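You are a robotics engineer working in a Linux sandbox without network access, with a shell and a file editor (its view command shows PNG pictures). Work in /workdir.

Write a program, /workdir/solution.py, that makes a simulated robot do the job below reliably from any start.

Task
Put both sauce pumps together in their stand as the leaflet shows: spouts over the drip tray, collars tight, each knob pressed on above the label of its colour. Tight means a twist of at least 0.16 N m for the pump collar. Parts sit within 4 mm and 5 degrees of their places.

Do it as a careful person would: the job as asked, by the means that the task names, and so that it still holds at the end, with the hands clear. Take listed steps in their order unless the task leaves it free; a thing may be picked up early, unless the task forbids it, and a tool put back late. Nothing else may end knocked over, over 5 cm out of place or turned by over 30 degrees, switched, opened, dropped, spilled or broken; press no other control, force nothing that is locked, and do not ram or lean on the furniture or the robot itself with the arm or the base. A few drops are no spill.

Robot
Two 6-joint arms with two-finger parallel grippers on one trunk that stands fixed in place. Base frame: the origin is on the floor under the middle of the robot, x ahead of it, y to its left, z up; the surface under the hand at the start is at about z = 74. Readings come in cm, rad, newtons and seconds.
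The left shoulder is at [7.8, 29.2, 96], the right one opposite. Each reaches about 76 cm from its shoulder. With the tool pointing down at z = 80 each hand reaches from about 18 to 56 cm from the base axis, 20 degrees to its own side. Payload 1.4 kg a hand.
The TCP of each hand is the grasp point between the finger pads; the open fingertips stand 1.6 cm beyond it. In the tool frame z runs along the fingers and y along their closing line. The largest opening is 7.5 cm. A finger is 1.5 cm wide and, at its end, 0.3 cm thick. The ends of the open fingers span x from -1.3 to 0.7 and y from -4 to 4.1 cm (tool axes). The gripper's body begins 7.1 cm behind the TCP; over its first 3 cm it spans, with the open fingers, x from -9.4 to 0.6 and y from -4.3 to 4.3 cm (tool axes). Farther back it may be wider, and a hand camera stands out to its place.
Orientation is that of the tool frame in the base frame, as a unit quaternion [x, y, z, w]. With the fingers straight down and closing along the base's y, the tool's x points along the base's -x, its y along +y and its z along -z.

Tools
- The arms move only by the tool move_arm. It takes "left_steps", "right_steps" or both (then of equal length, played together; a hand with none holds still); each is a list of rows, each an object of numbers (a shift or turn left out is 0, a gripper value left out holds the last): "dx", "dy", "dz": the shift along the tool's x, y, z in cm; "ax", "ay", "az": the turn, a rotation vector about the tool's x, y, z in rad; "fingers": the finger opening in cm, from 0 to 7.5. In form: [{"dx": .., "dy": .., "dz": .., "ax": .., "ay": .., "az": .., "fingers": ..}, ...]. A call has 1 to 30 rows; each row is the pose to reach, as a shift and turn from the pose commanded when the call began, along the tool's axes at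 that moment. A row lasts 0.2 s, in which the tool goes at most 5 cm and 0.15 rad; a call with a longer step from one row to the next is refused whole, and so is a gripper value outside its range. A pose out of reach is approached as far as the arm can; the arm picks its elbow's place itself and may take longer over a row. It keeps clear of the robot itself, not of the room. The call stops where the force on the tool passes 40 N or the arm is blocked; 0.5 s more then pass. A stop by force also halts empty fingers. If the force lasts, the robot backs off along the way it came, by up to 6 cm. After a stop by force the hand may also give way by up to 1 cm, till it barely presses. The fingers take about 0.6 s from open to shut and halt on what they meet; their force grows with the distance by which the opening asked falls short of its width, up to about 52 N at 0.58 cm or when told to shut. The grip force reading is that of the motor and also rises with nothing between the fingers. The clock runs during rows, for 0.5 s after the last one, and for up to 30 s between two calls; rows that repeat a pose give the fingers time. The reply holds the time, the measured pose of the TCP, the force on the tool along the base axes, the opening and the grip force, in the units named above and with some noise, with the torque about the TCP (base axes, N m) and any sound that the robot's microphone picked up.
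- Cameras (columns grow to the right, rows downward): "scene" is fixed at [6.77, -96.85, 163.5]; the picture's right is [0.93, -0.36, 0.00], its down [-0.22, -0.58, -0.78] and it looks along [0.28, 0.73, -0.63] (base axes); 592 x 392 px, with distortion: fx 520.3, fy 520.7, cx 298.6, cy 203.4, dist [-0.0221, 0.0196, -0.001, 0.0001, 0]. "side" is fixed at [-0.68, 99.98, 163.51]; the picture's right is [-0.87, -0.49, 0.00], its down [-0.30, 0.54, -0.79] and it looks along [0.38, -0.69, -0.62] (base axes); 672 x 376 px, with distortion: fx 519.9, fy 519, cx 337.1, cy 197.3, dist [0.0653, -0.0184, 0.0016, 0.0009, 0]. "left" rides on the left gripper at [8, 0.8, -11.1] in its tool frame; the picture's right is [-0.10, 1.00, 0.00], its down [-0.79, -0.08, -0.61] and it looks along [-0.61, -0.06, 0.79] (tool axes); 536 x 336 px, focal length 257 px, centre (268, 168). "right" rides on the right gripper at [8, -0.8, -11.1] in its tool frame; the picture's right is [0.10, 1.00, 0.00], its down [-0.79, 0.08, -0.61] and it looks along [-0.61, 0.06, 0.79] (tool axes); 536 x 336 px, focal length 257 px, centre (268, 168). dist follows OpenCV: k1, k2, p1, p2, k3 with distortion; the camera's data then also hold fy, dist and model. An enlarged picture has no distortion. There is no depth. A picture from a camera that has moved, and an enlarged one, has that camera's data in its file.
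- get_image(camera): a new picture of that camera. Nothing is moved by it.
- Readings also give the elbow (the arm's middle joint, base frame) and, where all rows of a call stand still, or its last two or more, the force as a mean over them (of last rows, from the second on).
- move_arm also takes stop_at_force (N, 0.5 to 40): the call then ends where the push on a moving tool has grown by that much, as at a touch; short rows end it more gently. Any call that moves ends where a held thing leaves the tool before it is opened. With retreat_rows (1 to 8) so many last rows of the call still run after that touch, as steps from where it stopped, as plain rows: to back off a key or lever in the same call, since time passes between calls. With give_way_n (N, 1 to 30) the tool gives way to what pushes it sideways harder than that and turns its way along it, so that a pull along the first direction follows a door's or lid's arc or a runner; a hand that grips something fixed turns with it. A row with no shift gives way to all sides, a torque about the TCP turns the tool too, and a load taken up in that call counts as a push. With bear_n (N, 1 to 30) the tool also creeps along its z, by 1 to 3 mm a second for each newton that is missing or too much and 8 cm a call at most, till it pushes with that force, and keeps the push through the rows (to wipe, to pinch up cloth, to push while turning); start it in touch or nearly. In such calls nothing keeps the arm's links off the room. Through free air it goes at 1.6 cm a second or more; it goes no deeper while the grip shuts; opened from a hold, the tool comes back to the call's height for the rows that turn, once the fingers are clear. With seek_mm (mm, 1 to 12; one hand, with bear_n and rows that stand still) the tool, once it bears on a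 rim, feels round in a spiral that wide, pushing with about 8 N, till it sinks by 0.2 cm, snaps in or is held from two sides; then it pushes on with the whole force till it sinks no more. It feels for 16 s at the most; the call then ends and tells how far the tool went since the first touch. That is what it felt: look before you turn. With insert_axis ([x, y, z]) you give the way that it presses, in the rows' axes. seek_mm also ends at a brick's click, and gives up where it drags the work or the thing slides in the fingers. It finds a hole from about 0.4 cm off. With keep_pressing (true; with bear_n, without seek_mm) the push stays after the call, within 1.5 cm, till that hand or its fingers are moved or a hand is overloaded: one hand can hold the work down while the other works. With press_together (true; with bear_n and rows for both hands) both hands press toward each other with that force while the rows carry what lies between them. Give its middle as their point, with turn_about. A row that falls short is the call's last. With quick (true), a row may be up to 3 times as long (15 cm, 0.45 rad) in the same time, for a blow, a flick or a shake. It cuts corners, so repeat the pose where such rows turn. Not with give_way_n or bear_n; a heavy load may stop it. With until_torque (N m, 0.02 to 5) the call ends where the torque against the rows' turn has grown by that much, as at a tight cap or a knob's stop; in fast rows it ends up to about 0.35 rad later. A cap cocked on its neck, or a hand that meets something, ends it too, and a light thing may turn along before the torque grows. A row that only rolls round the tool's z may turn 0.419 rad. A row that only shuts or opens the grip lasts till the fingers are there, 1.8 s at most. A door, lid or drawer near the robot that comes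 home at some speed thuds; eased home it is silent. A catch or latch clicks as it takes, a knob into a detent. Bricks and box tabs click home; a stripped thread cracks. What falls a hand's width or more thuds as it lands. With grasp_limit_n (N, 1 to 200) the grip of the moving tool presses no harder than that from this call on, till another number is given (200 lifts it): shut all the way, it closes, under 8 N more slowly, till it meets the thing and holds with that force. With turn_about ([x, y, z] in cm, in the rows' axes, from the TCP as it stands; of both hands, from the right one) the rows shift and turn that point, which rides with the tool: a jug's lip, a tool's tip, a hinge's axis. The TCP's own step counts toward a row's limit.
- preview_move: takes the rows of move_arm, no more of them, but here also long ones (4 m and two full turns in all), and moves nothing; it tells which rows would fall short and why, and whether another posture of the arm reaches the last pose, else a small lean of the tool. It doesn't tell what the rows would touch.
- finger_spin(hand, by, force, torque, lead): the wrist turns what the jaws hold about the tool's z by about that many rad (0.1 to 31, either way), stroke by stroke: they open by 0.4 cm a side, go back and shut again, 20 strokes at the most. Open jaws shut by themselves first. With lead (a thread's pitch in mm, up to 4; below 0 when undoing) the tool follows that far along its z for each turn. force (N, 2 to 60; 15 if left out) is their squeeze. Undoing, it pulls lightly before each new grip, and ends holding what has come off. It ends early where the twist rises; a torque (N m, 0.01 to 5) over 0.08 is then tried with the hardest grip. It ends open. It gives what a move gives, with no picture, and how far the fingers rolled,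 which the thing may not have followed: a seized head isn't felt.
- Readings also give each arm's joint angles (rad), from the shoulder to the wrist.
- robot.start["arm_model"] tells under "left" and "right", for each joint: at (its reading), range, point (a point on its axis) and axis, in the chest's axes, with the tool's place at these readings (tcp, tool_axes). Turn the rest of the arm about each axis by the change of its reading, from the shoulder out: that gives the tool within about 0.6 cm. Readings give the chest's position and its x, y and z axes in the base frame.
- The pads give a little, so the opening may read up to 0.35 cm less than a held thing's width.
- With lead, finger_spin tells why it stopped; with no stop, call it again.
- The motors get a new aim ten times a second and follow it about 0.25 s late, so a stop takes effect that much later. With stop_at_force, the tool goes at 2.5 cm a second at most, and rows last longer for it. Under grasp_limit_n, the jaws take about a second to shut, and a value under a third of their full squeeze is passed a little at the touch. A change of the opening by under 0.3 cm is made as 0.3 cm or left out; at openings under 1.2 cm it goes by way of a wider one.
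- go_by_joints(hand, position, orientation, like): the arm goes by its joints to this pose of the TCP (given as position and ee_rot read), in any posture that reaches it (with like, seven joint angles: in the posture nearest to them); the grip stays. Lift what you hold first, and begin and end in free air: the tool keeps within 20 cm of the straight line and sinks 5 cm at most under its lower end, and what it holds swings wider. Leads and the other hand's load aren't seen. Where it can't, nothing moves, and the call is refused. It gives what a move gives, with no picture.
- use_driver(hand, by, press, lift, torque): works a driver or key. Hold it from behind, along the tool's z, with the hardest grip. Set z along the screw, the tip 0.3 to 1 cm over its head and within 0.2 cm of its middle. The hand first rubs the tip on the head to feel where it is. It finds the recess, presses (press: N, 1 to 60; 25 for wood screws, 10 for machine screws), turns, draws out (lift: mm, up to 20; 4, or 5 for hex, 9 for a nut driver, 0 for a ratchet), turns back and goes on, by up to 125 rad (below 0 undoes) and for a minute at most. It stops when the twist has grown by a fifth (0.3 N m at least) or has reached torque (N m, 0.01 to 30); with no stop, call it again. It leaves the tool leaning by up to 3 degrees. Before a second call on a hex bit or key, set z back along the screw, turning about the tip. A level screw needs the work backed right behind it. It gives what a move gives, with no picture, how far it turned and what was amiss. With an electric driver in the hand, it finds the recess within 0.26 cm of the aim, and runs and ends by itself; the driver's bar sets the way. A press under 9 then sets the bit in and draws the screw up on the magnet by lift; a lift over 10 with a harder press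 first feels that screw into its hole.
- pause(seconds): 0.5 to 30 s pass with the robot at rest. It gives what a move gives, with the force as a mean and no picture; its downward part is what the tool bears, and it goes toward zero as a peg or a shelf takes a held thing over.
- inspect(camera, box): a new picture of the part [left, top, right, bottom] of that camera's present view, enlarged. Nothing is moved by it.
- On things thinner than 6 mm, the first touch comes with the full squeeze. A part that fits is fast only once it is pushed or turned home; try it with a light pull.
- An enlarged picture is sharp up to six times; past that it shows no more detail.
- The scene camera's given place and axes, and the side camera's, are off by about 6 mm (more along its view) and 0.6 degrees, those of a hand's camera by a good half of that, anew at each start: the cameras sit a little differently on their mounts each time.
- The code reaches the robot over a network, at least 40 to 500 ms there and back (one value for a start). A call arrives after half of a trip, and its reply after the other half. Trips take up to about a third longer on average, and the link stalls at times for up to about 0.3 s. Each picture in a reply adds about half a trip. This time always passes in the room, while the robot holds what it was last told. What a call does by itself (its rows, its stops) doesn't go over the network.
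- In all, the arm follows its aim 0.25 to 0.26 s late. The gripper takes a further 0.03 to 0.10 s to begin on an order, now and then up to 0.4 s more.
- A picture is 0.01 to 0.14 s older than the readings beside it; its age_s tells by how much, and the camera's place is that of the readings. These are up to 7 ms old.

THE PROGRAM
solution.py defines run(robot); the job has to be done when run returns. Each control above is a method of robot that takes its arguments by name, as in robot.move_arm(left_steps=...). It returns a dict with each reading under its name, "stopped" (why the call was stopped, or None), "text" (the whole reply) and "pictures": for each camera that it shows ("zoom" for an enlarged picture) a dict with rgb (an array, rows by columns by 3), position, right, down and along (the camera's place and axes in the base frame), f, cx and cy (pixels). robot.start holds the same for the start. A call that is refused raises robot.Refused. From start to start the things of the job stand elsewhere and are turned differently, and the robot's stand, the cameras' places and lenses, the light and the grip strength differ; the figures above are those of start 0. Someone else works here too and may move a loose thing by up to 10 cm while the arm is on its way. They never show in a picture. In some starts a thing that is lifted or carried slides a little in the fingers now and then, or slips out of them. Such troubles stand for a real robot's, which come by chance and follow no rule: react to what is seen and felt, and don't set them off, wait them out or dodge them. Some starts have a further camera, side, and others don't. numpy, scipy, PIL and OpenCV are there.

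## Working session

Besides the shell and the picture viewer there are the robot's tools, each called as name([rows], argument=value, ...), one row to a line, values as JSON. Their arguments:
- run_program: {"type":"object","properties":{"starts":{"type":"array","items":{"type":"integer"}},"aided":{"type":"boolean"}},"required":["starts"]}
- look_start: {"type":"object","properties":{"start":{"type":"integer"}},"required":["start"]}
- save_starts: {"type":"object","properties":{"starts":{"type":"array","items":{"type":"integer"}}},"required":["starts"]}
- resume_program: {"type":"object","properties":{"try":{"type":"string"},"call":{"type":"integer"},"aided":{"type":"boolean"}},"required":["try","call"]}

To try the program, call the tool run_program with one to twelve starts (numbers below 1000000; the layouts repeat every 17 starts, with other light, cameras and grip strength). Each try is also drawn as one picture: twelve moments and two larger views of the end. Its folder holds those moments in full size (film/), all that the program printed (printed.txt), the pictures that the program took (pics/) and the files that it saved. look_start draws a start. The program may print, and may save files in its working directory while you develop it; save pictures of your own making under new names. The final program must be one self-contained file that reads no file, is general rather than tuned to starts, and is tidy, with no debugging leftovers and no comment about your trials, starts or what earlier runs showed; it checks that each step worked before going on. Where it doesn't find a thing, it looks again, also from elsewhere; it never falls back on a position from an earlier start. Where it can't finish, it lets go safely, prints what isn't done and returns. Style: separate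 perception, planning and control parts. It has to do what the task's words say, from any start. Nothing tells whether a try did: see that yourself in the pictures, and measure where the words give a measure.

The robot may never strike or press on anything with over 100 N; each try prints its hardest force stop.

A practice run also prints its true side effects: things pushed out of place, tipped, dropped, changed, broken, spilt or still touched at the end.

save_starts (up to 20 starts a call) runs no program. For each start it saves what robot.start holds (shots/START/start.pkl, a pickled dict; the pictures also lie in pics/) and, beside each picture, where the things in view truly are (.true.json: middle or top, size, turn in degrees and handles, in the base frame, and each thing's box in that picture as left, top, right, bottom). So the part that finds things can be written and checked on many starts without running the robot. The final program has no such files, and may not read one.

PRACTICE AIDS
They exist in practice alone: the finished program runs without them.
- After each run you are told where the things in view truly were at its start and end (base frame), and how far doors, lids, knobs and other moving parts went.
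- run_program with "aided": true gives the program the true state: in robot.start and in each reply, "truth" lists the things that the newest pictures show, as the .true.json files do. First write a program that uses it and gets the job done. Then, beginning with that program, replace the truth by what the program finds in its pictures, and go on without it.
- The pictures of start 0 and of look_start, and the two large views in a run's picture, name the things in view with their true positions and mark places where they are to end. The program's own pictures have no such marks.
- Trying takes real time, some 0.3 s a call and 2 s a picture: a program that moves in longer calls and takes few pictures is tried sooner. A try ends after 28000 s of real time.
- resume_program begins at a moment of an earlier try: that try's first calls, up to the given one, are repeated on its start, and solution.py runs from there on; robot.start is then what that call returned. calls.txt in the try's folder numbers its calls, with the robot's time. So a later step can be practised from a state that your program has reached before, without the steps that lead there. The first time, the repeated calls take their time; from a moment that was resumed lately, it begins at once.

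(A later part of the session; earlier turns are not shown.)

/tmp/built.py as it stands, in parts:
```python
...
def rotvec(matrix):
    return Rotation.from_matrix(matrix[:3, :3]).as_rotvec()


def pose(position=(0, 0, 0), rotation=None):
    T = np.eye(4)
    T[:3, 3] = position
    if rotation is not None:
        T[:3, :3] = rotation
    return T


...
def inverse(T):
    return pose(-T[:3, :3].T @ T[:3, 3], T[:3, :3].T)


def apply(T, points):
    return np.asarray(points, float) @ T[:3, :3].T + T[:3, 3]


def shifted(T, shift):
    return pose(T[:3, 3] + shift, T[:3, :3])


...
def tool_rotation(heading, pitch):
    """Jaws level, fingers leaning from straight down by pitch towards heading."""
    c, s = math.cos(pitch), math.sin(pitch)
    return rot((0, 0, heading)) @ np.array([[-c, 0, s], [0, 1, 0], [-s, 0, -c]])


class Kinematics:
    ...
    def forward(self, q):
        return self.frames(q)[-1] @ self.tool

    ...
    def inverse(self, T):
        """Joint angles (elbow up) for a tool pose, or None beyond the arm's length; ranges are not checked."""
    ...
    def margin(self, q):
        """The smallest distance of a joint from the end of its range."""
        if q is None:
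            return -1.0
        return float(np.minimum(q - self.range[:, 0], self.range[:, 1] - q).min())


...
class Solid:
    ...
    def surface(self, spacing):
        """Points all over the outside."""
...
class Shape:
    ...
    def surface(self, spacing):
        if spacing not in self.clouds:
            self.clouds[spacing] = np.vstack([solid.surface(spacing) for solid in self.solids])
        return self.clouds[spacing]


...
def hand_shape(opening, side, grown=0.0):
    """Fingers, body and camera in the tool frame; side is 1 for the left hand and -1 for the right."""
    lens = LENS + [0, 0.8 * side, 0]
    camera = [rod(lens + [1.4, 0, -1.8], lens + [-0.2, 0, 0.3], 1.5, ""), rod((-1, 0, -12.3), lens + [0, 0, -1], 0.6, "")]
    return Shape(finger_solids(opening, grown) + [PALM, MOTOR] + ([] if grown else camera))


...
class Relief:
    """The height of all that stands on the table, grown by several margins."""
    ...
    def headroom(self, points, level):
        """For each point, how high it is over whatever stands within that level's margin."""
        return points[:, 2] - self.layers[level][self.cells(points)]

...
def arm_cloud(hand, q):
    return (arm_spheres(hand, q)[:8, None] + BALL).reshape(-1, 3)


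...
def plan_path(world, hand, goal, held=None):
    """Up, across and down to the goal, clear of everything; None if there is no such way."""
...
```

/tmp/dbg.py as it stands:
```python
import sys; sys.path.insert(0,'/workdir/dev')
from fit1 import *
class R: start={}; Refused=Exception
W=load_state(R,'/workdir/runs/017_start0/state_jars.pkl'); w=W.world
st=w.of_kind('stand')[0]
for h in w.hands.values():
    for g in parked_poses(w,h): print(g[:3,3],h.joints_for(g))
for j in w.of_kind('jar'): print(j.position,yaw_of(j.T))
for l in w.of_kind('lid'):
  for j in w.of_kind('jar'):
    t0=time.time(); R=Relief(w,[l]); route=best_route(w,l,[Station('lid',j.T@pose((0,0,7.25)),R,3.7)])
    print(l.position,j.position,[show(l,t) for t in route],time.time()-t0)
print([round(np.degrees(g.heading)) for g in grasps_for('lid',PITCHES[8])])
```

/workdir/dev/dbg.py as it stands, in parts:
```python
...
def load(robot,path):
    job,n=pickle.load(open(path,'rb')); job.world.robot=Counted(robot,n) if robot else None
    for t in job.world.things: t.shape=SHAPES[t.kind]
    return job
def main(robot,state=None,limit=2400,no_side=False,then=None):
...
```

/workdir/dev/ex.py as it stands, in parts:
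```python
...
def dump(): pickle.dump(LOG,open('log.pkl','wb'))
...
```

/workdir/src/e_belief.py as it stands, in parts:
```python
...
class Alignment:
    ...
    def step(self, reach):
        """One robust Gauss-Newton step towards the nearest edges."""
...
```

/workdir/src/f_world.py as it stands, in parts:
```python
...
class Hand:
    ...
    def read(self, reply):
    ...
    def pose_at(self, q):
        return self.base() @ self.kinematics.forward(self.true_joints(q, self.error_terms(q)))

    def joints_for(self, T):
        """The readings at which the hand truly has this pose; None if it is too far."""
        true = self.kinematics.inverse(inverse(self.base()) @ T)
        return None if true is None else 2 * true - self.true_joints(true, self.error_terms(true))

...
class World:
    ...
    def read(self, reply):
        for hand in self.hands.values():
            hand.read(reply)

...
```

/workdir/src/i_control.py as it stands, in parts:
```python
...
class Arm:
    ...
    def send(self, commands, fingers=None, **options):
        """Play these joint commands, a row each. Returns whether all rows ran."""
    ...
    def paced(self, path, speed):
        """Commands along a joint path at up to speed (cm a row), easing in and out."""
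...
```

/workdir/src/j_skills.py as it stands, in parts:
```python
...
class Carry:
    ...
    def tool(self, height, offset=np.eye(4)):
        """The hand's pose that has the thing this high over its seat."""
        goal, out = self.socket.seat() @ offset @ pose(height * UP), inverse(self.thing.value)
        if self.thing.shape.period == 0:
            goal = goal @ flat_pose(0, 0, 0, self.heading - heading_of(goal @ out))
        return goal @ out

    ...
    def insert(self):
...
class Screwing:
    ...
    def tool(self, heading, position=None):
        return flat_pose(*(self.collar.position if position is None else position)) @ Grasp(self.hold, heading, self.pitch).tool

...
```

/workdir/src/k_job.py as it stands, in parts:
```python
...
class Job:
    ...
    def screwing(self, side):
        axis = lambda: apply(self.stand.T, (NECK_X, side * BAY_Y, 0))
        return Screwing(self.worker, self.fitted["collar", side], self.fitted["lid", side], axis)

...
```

```bash
cd /workdir; cat > solution.py <<'E'
import sys,re; sys.path.insert(0,'/workdir/dev')
from dbg import *
def then(job):
    w=job.world; h=w.hands['left']; arm=job.worker.arms[h]; K=h.kinematics; out=[]
    row=lambda T:(lambda step:dict(zip(("dx","dy","dz","ax","ay","az"),map(float,[*step[:3,3],*rotvec(step)]))))(inverse(K.forward(arm.command))@T)
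    for y,hd in ((0,0),(8,0),(18,0),(30,0),(-10,-40),(44,20),(5,-70)):
        for p in (10,25,40,55):
            for z in (76,80,85,91,98):
                R_=tool_rotation(np.radians(hd),np.radians(p))
                r=w.robot.preview_move(left_steps=[row(pose((44,y,95),R_)),row(pose((44,y,z),R_)),row(pose((14,y,z),R_))])
                m=re.findall(r'row (\d): ([^;]*); short by ([\d.]+) cm and ([\d.]+)',r['text'])
                out.append((y,hd,p,z,m))
    pickle.dump(out,open('/tmp/probe.pkl','wb')); print(r.keys(), r['text'])
    goal=pose((28,6,78),tool_rotation(0,.6)); arm.send(arm.paced(np.array(plan_path(w,h,goal)),3)); print({k:v for k,v in arm.reply.items() if not k.startswith(('left_','right_','text','chest'))})
    q=arm.reply['left_position']; 
    for k in range(2):
        arm.reply=w.robot.move_arm(left_steps=[dict(dz=-2)]*4); w.read(arm.reply); print(q,arm.reply['left_position'],'short' in arm.reply['text'])
    T=h.nominal
    r=w.robot.go_by_joints(hand='left',position=list(map(float,T[:3,3])),orientation=list(map(float,Rotation.from_matrix(T[:3,:3]).as_quat())),like=list(map(float,arm.reply['left_joint angles'])))
    print(T[:3,3],r['left_position'],r['left_joint angles'],h.q,r['clock']-arm.reply['clock'])
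def run(robot):
    main(robot,state='/workdir/runs/028_start53/state_0038_explored.pkl',then=then)
E
```

```text
(no output)
```

resume_program(try="028_start53", call=38)

```text
start 53: the program ran to its end; ended at 72 s after 144 calls; force stops 0; side effects: none; picture: runs/030_start53/film.png
truly, at the start (base frame, cm): sauce jar middle [47.0, 26.0, 78.0], turned -82.0 degrees; pump lid middle [49.3, 38.3, 76.8], turned -86.0 degrees; pump barrel middle [27.8, 24.7, 79.0], turned 152.0 degrees; pump plunger middle [35.5, 36.2, 81.1], turned -90.0 degrees; sauce jar middle [54.6, -14.5, 78.0], turned 92.0 degrees; pump lid middle [54.4, -26.3, 76.8], turned -86.0 degrees; pump barrel middle [59.2, 14.9, 79.0], turned -55.0 degrees; pump plunger middle [35.5, 25.2, 81.1], turned -90.0 degrees; drip tray middle [29.2, 7.3, 74.9], turned 91.0 degrees; pump collar middle [41.9, -8.5, 75.4], turned 173.0 degrees; red pump knob middle [31.5, -22.2, 75.5], turned 101.0 degrees; pump collar middle [26.9, -12.8, 75.4], turned 34.0 degrees; yellow pump knob middle [39.7, -24.1, 75.5], turned -123.0 degrees; herb dip pot middle [44.5, 52.5, 75.1], turned -80.0 degrees; chilli dip pot middle [55.5, 52.5, 75.1], turned -105.0 degrees
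truly, at the end (base frame, cm): sauce jar middle [47.0, 26.0, 78.0], turned -82.0 degrees; pump lid middle [49.3, 38.3, 76.8], turned -86.0 degrees; pump barrel middle [27.8, 24.7, 79.0], turned 152.0 degrees; pump plunger middle [35.5, 36.2, 81.1], turned -90.0 degrees; sauce jar middle [54.6, -14.5, 78.0], turned 92.0 degrees; pump lid middle [54.4, -26.3, 76.8], turned -86.0 degrees; pump barrel middle [59.2, 14.9, 79.0], turned -55.0 degrees; pump plunger middle [35.5, 25.2, 81.1], turned -90.0 degrees; drip tray middle [29.2, 7.3, 74.9], turned 91.0 degrees; pump collar middle [41.9, -8.5, 75.4], turned 173.0 degrees; red pump knob middle [31.5, -22.2, 75.5], turned 101.0 degrees; pump collar middle [26.9, -12.8, 75.4], turned 34.0 degrees; yellow pump knob middle [39.7, -24.1, 75.5], turned -123.0 degrees
truly, parts that move: pizza box lid flap turns from 90 (shut) to 0 (open) degrees: 0 at the start, 0 to 0 on the way, 0 at the end
dict_keys(['stopped', 'text', 'every row is in reach', 'pictures']) every row is in reach
{'stopped': None, 'clock': 67.6, 'left hand out of reach, approached as far as the arm can': "row 21 (row 21: the arm would meet the robot's body; short by 0.5 cm and 0.0 rad)", "left joints allow a turn about the tool's z of": [1.745, -1.047], 'pictures': {}}
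[27.53, 4.56, 82.76] [26.35, 4.78, 83.74] False
[27.53, 4.56, 82.76] [25.03, 5.19, 85.25] False
[25.03  5.2  85.21] [25.01, 5.18, 85.24] [1.058, 0.08, 0.0, 2.311, 0.4, 2.042, 0.939] [1.06 0.08 2.31 0.4  2.04 0.94] 0.9000000000000057
DONE 182 16 1
```

```bash
cd /workdir; timeout 100 python3 - <<'E'
import sys,pickle; sys.path.insert(0,'dev')
from dbg import *
out=pickle.load(open('/tmp/probe.pkl','rb'))
last=None
for y,hd,p,z,m in out:
    if (y,hd,p)!=last: print('\n',y,hd,p,end=': '); last=(y,hd,p)
    if len(m)==1 and m[0][0]=='3' and 'body' in m[0][1]:
        T=pose((14+float(m[0][2]),y,z),tool_rotation(np.radians(hd),np.radians(p))); L=apply(T,LENS)
        print('x%.0f(L %.1f,%.0f,%.1f)'%(T[0,3],*L),end=' ')
    else: print('-' if not m else m[-1][0]+m[-1][1][-8:].replace(' ','_'),end=' ')
E
```

```text
 0 0 10: 1houlder) 1houlder) 1houlder) 1houlder) 1houlder) 
 0 0 25: x31(L 18.8,0,82.7) x20(L 7.6,0,86.7) x17(L 5.4,0,91.7) - - 
 0 0 40: x32(L 18.6,0,79.4) x32(L 18.8,0,83.4) x18(L 4.4,0,88.4) - - 
 0 0 55: x30(L 15.9,0,75.8) x32(L 18.7,0,79.8) x33(L 18.9,0,84.8) x14(L 0.6,0,90.8) x14(L 0.7,0,97.8) 
 8 0 10: x28(L 17.9,8,85.5) x18(L 8.3,8,89.5) x17(L 7.4,8,94.5) - - 
 8 0 25: x31(L 18.9,8,82.7) x20(L 7.7,8,86.7) x17(L 5.2,8,91.7) - - 
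 8 0 40: x32(L 18.7,8,79.4) x32(L 18.7,8,83.4) x18(L 4.2,8,88.4) - - 
 8 0 55: x30(L 16.1,8,75.8) x32(L 18.8,8,79.8) x32(L 18.8,8,84.8) - - 
 18 0 10: x28(L 17.9,18,85.5) x18(L 8.3,18,89.5) x17(L 7.1,18,94.5) - - 
 18 0 25: x31(L 18.9,18,82.7) x23(L 11.2,18,86.7) x17(L 5.4,18,91.7) - - 
 18 0 40: x32(L 18.8,18,79.4) x32(L 19.0,18,83.4) x23(L 10.1,18,88.4) - - 
 18 0 55: x30(L 15.9,18,75.8) x33(L 18.9,18,79.8) x32(L 18.8,18,84.8) - 3houlder) 
 30 0 10: x28(L 18.0,30,85.5) x22(L 12.2,30,89.5) x25(L 15.1,30,94.5) x23(L 13.2,30,100.5) - 
 30 0 25: x31(L 18.9,30,82.7) x27(L 14.7,30,86.7) x26(L 14.3,30,91.7) x27(L 15.0,30,97.7) x17(L 5.0,30,104.7) 
 30 0 40: x32(L 18.9,30,79.4) x32(L 19.0,30,83.4) x26(L 12.9,30,88.4) x29(L 15.3,30,94.4) x26(L 12.3,30,101.4) 
 30 0 55: 3houlder) 3houlder) x33(L 19.0,30,84.8) x27(L 13.2,30,90.8) x29(L 15.4,30,97.8) 
 -10 -40 10: 1houlder) 1houlder) 1houlder) 1houlder) 1houlder) 
 -10 -40 25: 1_posture 1_posture 1_posture 1_posture 1_posture 
 -10 -40 40: x28(L 18.2,-1,79.4) x28(L 18.2,-1,83.4) x20(L 9.9,-1,88.4) - - 
 -10 -40 55: x26(L 15.8,-1,75.8) x29(L 18.4,-1,79.8) x29(L 18.3,-1,84.8) - - 
 44 20 10: x27(L 18.1,41,85.5) x16(L 7.3,41,89.5) x16(L 6.7,41,94.5) - - 
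 44 20 25: x30(L 19.0,40,82.7) x23(L 11.4,40,86.7) x16(L 4.7,40,91.7) - - 
 44 20 40: x32(L 19.0,39,79.4) x32(L 19.2,39,83.4) x24(L 11.0,39,88.4) - - 
 44 20 55: x29(L 16.3,39,75.8) x32(L 19.0,39,79.8) x32(L 19.2,39,84.8) - - 
 5 -70 10: x23(L 19.4,14,85.5) x23(L 19.3,14,89.5) x21(L 17.4,14,94.5) - - 
 5 -70 25: x23(L 19.2,16,82.7) x23(L 19.3,16,86.7) x21(L 16.7,16,91.7) - - 
 5 -70 40: x24(L 19.3,17,79.4) x24(L 19.3,17,83.4) x21(L 16.6,17,88.4) - - 
 5 -70 55: x24(L 19.4,18,75.8) x24(L 19.4,18,79.8) x22(L 17.5,18,84.8) - - 
```

```bash
cd /workdir; grep -vE "^\[[0-9]+\] +v" runs/028_start60/log.txt | awk -F'[][]' '$2>=150 && $2<=230' | cut -c1-150;  grep -vE "^\[[0-9]+\] +v[0-9]+ .* stan" runs/028_start63/log.txt | awk -F'[][]' '$2>=74 && $2<=113' | cut -c1-150; timeout 200 python3 - <<'E'
import sys,glob; sys.path.insert(0,'dev')
from dbg import *
j=load(None,glob.glob('runs/028_start59/state_0410*')[0]); w=j.world
s=j.screwing(1); h=s.hand; goal=shifted(s.tool(s.first),5*UP)
print(h.T[:3,3],goal[:3,3],h.joints_for(goal),h.kinematics.margin(h.joints_for(goal)))
relief=Relief(w); cloud=hand_shape(round(h.opening),h.side).surface(1.6)
for T in (h.T,goal):
  for dz in range(0,16,2):
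    q=h.joints_for(shifted(T,dz*UP))
    if q is None: break
    pts=np.vstack([apply(h.pose_at(q),cloud),arm_cloud(h,q)]); hr=relief.headroom(pts,2)
    print(dz,round(h.kinematics.margin(q),3),hr.min().round(1),pts[hr.argmin()])
E
```

```text
[150]    down [-0.04 -0.01  1.77] 2.0
[151]    down [ 0.22 -0.03 -0.01] 1.9722265335999907
[159]      truth jar [-0.03 -0.01 -0.  ] tilt 0 0
[159]    released [ 0.18  0.08 -0.01] [-0.17 -0.23  0.52]
[159] SAVED jar-1
[159] MOVE lid [ 65. -30.  74.] 0 tilt 0 cost 2.5 right p 46 h 20 21 to [57. -4. 82.] 1 t148
[164]      truth lid [-0.21 -0.09  0.02] tilt 0 0
[172]    closed 3.46 [1.4, 1.3, 0.6]
[173] STOP stopped in row 6 (right hand): the held thing left the tool; the commanded pose is now the measured one
[173] TROUBLE the arm was stopped on its way
[179]    FOUND lid [ 64.2 -29.5  74. ] tilt 0 1.05 0.90 0.63
[182] MOVE lid [ 64. -30.  74.] 2 tilt 0 cost 2.5 right p 46 h 22 21 to [57. -4. 82.] 1 t164
[187]      truth lid [-0.22 -0.1   0.01] tilt 0 0
[195]    closed 3.46 [1.1, 1.2, 2.4, 0.8]
[201]      truth lid [-0.07  0.   -0.02] tilt 1 1
[201]    in hand [-0.2  -0.04  0.12] [-0.27 -0.42  0.01]
[206]      truth lid [-0.05  0.    0.  ] tilt 1 1
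[206]    in hand [-0.09 -0.01  0.03] [-0.2  -0.27  0.  ]
[212]    lined up [5.1, 2.9, 1.3, 2.8, 1.6, 2.0, 0.8] [-0.03 -0.06  1.1 ] [0.43 0.39 0.57]
[213]    down [0.13 0.11 0.66] 0.8
[214]    bear [-0.27 -0.12  0.01]
[222]      truth lid [-0.11 -0.03 -0.03] tilt 0 0
[222]    released [-0.14 -0.08  0.06] [-0.06  0.02  0.31]
[222] SAVED lid-1
[222] MOVE lid [56. 36. 74.] 18 tilt 0 cost 2.5 left p 42 h -22 -40 to [56.  7. 82.] 0 t201
[228]      truth lid [0.02 0.   0.01] tilt 0 0
[74]      v54 scrile s0.63 u3.0  jar72/57/64
[74]      v55 scrile s0.63 u3.0  jar72/58/64
[74]      v56 scrile s0.62 u2.9  jar71/57/63
[74]      truth jar [-0.1   0.11 -0.02] tilt 0 0
[79]      v57 le s0.54 u1.0  jar54
[81]    closed 0.24 [1.9, 0.8]
[86]      v59 scrile s0.36 u3.3  jar17/56/24
[86]      v60 scrile s0.44 u2.7  jar30/27/79
[86]      v61 scrile s0.49 u4.4  jar47/35/75
[86] OFF TRUTH jar [ 0.73 -0.41 -0.36] tilt 4 4
[86]    in hand [ 0.63  0.   -0.82] [-1.35 -0.95  1.6 ]
[90]      v63 scrile s0.44 u2.4  jar22/33/75
[90]      v64 scrile s0.46 u1.6  jar26/27/84
[90]      v65 scrile s0.53 u5.1  jar66/37/65
[90] OFF TRUTH jar [ 0.38 -0.39 -0.26] tilt 2 2
[90]    in hand [ 0.32 -0.01 -0.48] [-1.4  -0.92  1.52]
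[93]    lined up [5.1, 4.4, 2.8, 0.3] [-0.   -0.03  5.61] [0.59 0.57 0.92]
[94]    down [-0.39  0.25  5.34] 0.8
[95]    bear [-0.19 -0.02  5.23]
[99]      v67 scrile s0.50 u0.7  jar29/36/81
[99]      v68 scrile s0.49 u1.2  jar28/32/83
[99]      v69 scrile s0.56 u4.7  jar81/49/50
[99] OFF TRUTH jar [ 0.32 -0.4  -0.2 ] tilt 1 0
[99]    in hand [ 0.3  -0.01 -0.43] [-1.38 -0.94  1.45]
[105]    lined up [1.0, 1.0, 1.9, 1.5, 1.5, 1.0, 0.4] [-0.   -0.04  5.85] [0.5  0.55 0.56]
[106]    down [-0.28  0.2   5.36] 0.8
[107]    down [-0.44  0.24  5.34] 0.8
[108]    bear [-0.27  0.09  5.21]
[112]      v71 scrile s0.44 u2.6  jar27/25/80
[112]      v72 scrile s0.45 u1.5  jar27/26/80
[112]      v73 scrile s0.48 u3.1  jar73/19/69
[112] OFF TRUTH jar [ 0.14 -0.3  -0.36] tilt 1 0
[112]    in hand [ 0.19 -0.02 -0.33] [-1.29 -1.05  1.72]
[0]    sweep left [ 38.  30. -60.]
[57.39  7.69 89.96] [57.45  7.11 91.14] None -1.0
0 1.214 2.0 [57.24  4.58 88.53]
2 1.146 4.0 [57.24  4.58 90.53]
4 1.075 6.0 [57.23  4.58 92.53]
6 1.0 8.0 [57.23  4.58 94.53]
8 0.922 10.0 [57.23  4.58 96.53]
10 0.838 12.0 [57.23  4.58 98.53]
12 0.747 14.0 [ 57.23   4.58 100.53]
14 0.643 16.0 [ 57.23   4.59 102.53]
```

```bash
cd /workdir; wc -l src/*.py dev/*.py
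```

```text
   168 src/a_geometry.py
   202 src/b_shapes.py
   109 src/c_parts.py
   145 src/d_vision.py
   241 src/e_belief.py
   237 src/f_world.py
   258 src/g_search.py
   357 src/h_planning.py
   164 src/i_control.py
   422 src/j_skills.py
   166 src/k_job.py
   110 dev/aid.py
    31 dev/armerr.py
     7 dev/b3.py
     9 dev/build.py
    57 dev/bundle.py
    55 dev/bundle2.py
    93 dev/dbg.py
    53 dev/ex.py
    21 dev/fing.py
    33 dev/fing2.py
    51 dev/fit1.py
    13 dev/hyper.py
    45 dev/hyper2.py
    14 dev/idv.py
    16 dev/lidfit.py
    12 dev/lidpics.py
    10 dev/lidv.py
    53 dev/models.py
    36 dev/models2.py
    13 dev/mont.py
    28 dev/ortho.py
    29 dev/screw1.py
     4 dev/stub.py
    15 dev/t1.py
    40 dev/t2.py
    31 dev/t3.py
    16 dev/t4.py
    21 dev/t_kin.py
    26 dev/t_scan.py
    11 dev/viz.py
  3422 total
```

```bash
cd /workdir; cat src/i_control.py
```

```text
from h_planning import *  # build:drop

# ---------------------------------------------------------------- control


class Trouble(Exception):
    """A step did not work as planned."""


class Arm:
    """Drives one soft arm so that its hand gets to true poses.

    The command is the wanted joint readings, plus a learnt bias against sag, plus the offset that makes the
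    joints' springs give a wanted force. A small tremor keeps the joints from sticking.
    """

    STIFFNESS = np.array([80.0, 80.0, 80.0, 10.0, 10.0, 10.0])
    TREMOR = np.array([9, 21, -19, 21, 12, 12]) / 1000
    SLACK = np.array([1.2, 4.5, 1.5, 1.5, 1.2, 1.2]) / 1000
    MOST_BIAS = np.array([8, 20, 20, 40, 25, 12]) / 1000

    def __init__(self, world, hand):
        self.world, self.hand, self.kinematics = world, hand, hand.kinematics
        self.command, self.bias, self.lead = hand.q.copy(), np.zeros(6), np.zeros(6)
        self.reply = world.robot.start

    def send(self, commands, fingers=None, **options):
        """Play these joint commands, a row each. Returns whether all rows ran."""
        for first in range(0, len(commands), 30):
            rows, start = [], inverse(self.kinematics.forward(self.command))
            for q in commands[first:first + 30]:
                step = start @ self.kinematics.forward(q)
                rows.append(dict(zip(("dx", "dy", "dz", "ax", "ay", "az"), map(float, [*step[:3, 3], *rotvec(step)]))))
                if fingers is not None:
                    rows[-1]["fingers"] = float(fingers)
            try:
                self.reply = self.world.robot.move_arm(**{self.hand.name + "_steps": rows}, **options)
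            except self.world.robot.Refused as refusal:
                raise Trouble(f"a move was refused ({refusal})") from refusal
            self.world.read(self.reply)
            self.command = self.hand.q.copy() if self.reply["stopped"] else q
            if self.reply["stopped"]:
                return False
        return True

    def go(self, commands, fingers=None):
        if not self.send(commands, fingers):
            raise Trouble("the arm was stopped on its way")

    def paced(self, path, speed):
        """Commands along a joint path at up to speed (cm a row), easing in and out."""
        path = np.vstack([self.command, path])
        poses = [self.kinematics.forward(q) for q in path]
        lengths = np.array([max(d, 30 * a, 1e-6) for d, a in map(gap, poses, poses[1:])])
        along = np.concatenate([[0], np.cumsum(lengths)])
        s = np.linspace(0, 1, 2 + int(1.25 * along[-1] / speed))[1:]
        s = s - 0.25 * np.sin(2 * math.pi * s) / (2 * math.pi)
        return np.column_stack([np.interp(s * along[-1], along, column) for column in path.T])

    def offset_for(self, q, wrench, at):
        """The command offset with which the hand exerts wrench (N, N m) at the point at."""
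        points, axes, _ = self.kinematics.joints_in_space(q)
        return (np.cross(axes, at - points) @ wrench[:3] / 100 + axes @ wrench[3:]) / self.STIFFNESS

    def shiver(self, commands, strength=1.0):
        """The commands with the tremor laid over them; it dies away at the last one."""
        sizes = np.concatenate([[0.5], np.full(len(commands) - 1, 0.9), np.linspace(1, 0.3, 7), [0]])
        commands = np.vstack([commands] + [commands[-1]] * 8)
        return commands + (sizes * (-1.0) ** np.arange(len(sizes))[::-1])[:, None] * strength * self.TREMOR

    def error(self, goal, point):
        """How far a point (tool frame) is from where goal would have it, and the turn that is missing."""
        T = self.hand.T
        return apply(goal, point) - apply(T, point), rotvec(goal[:3, :3] @ T[:3, :3].T)

    def joints_for(self, goal):
        q = self.hand.joints_for(goal)
        if self.kinematics.margin(q) < 0:
            raise Trouble("a pose is out of reach")
        return q

    def travel(self, goal, held=None, fingers=None):
        path = plan_path(self.world, self.hand, goal, held)
        if path is None:
            raise Trouble("there is no free way for the hand")
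        self.lean_towards(path[-1] - path[max(-4, -len(path))])
        self.go(self.paced(np.array(path) + self.bias, 2.5 if held else 3.5), fingers)

    def lean_towards(self, change):
        self.lead = np.where(np.abs(change) > 0.0016, self.SLACK * np.sign(change), self.lead)

    def glide(self, goal, speed=0.5, fingers=None, tremor=1.0, wrench=None, at=None):
        """Go straight to the goal, slowly; with a wrench, exert it there on the point at."""
        path = straight_path(self.hand, self.hand.T, goal)
        if path is None:
            raise Trouble("a pose is out of reach")
        self.lean_towards(path[-1] - self.hand.q)
        offset = 0 if wrench is None else self.offset_for(path[-1], np.array(wrench, float), at)
        commands = self.paced(np.array(path) + self.bias + self.lead + offset, speed)
        self.go(self.shiver(commands, tremor) if np.any(tremor) else commands, fingers)

    def bear(self, goal, newtons, at):
        self.glide(goal, 0.3, wrench=(0, 0, -newtons, 0, 0, 0), at=at)

    def follow(self, poses):
        """Go briskly through these poses."""
        self.go(self.paced(np.array([self.joints_for(T) for T in poses]) + self.bias, 3.0))

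    def sweep(self, poses, newtons, at):
        """Go through these poses, a row each, while bearing down on the point at."""
        path = np.array([self.joints_for(T) for T in poses])
        lead = self.SLACK * np.tanh(np.gradient(path, axis=0) / 0.003)
        offsets = [self.offset_for(q, np.array([0, 0, -newtons, 0, 0, 0]), at) for q in path]
        self.lead = lead[-1]
        return self.send(self.shiver(path + self.bias + lead + offsets)[[*range(len(path) - 1), -1]])

    def push(self, at, newtons):
        """Press down on the point at and ease off again; returns whether something was heard to snap."""
        rest = self.hand.q + self.bias
        offset = self.offset_for(self.hand.q, np.array([0, 0, -newtons, 0, 0, 0]), at)
        share = np.concatenate([np.linspace(0.15, 1, 12), np.ones(4), np.linspace(1, 0, 9)])
        self.send(rest + share[:, None] * offset + 0.5 * (share > 0)[:, None] * np.outer((-1.0) ** np.arange(len(share)), self.TREMOR))
        return any(sound in str(self.reply.get("heard")) for sound in ("snap", "click"))

    def wrench(self, at):
        """The force and torque that the joints' springs exert on the point at."""
        springs = np.array([self.offset_for(self.hand.q, axis, at) for axis in np.eye(6)]).T
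        usual, friction = np.diag(np.square([4, 4, 5, 0.15, 0.15, 1.0])), np.diag(np.square([2, 4, 3, 3, 2, 2]) / 1e6)
        stretch = self.command - self.bias - self.lead - self.hand.q
        return usual @ springs.T @ np.linalg.solve(springs @ usual @ springs.T + friction, stretch)

    def withdraw(self):
        """Stop pushing, open the fingers a little and lift them off whatever they are at."""
        hand = self.hand
        if hand.T[2, 3] < TABLE + 19:
            self.send(self.paced([hand.q + self.bias], 1.0))
            self.set_fingers(min(OPEN, hand.opening + 1.5))
            path = straight_path(hand, hand.T, shifted(hand.T, 5 * UP))
            if path is not None:
                self.send(self.paced(np.array(path) + self.bias, 1.0))

    def learn(self, goal, gain=0.5):
        step = gain * np.clip(self.joints_for(goal) - self.hand.q, -0.015, 0.015)
        self.bias = np.clip(self.bias + step, -self.MOST_BIAS, self.MOST_BIAS)

    def settle(self, goal, point=(0, 0, 0), within=0.08, rounds=6):
        """Move on in free air until the point (tool frame) is near its place. Returns what is left."""
        for k in range(rounds + 1):
            shift, turn = self.error(goal, point)
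            miss = max(np.linalg.norm(shift * [1, 1, 0.4]), 5 * np.linalg.norm(turn))
            self.trace(k, shift, turn, miss)  # build:drop
            if k > 1 and miss > 0.9:
                raise Trouble("something holds the hand back")
            if miss < within or k == rounds:
                return miss
            off = np.abs(self.joints_for(goal) - self.hand.q) / self.TREMOR
            self.glide(goal, tremor=np.clip(off / 0.12, 0.3, 1) if k else 1.0)
            self.learn(goal)

    def trace(self, *what):  # build:drop
        pass  # build:drop

    def set_fingers(self, opening, limit=200.0):
        self.send([self.command] * 3, opening, grasp_limit_n=limit)
```

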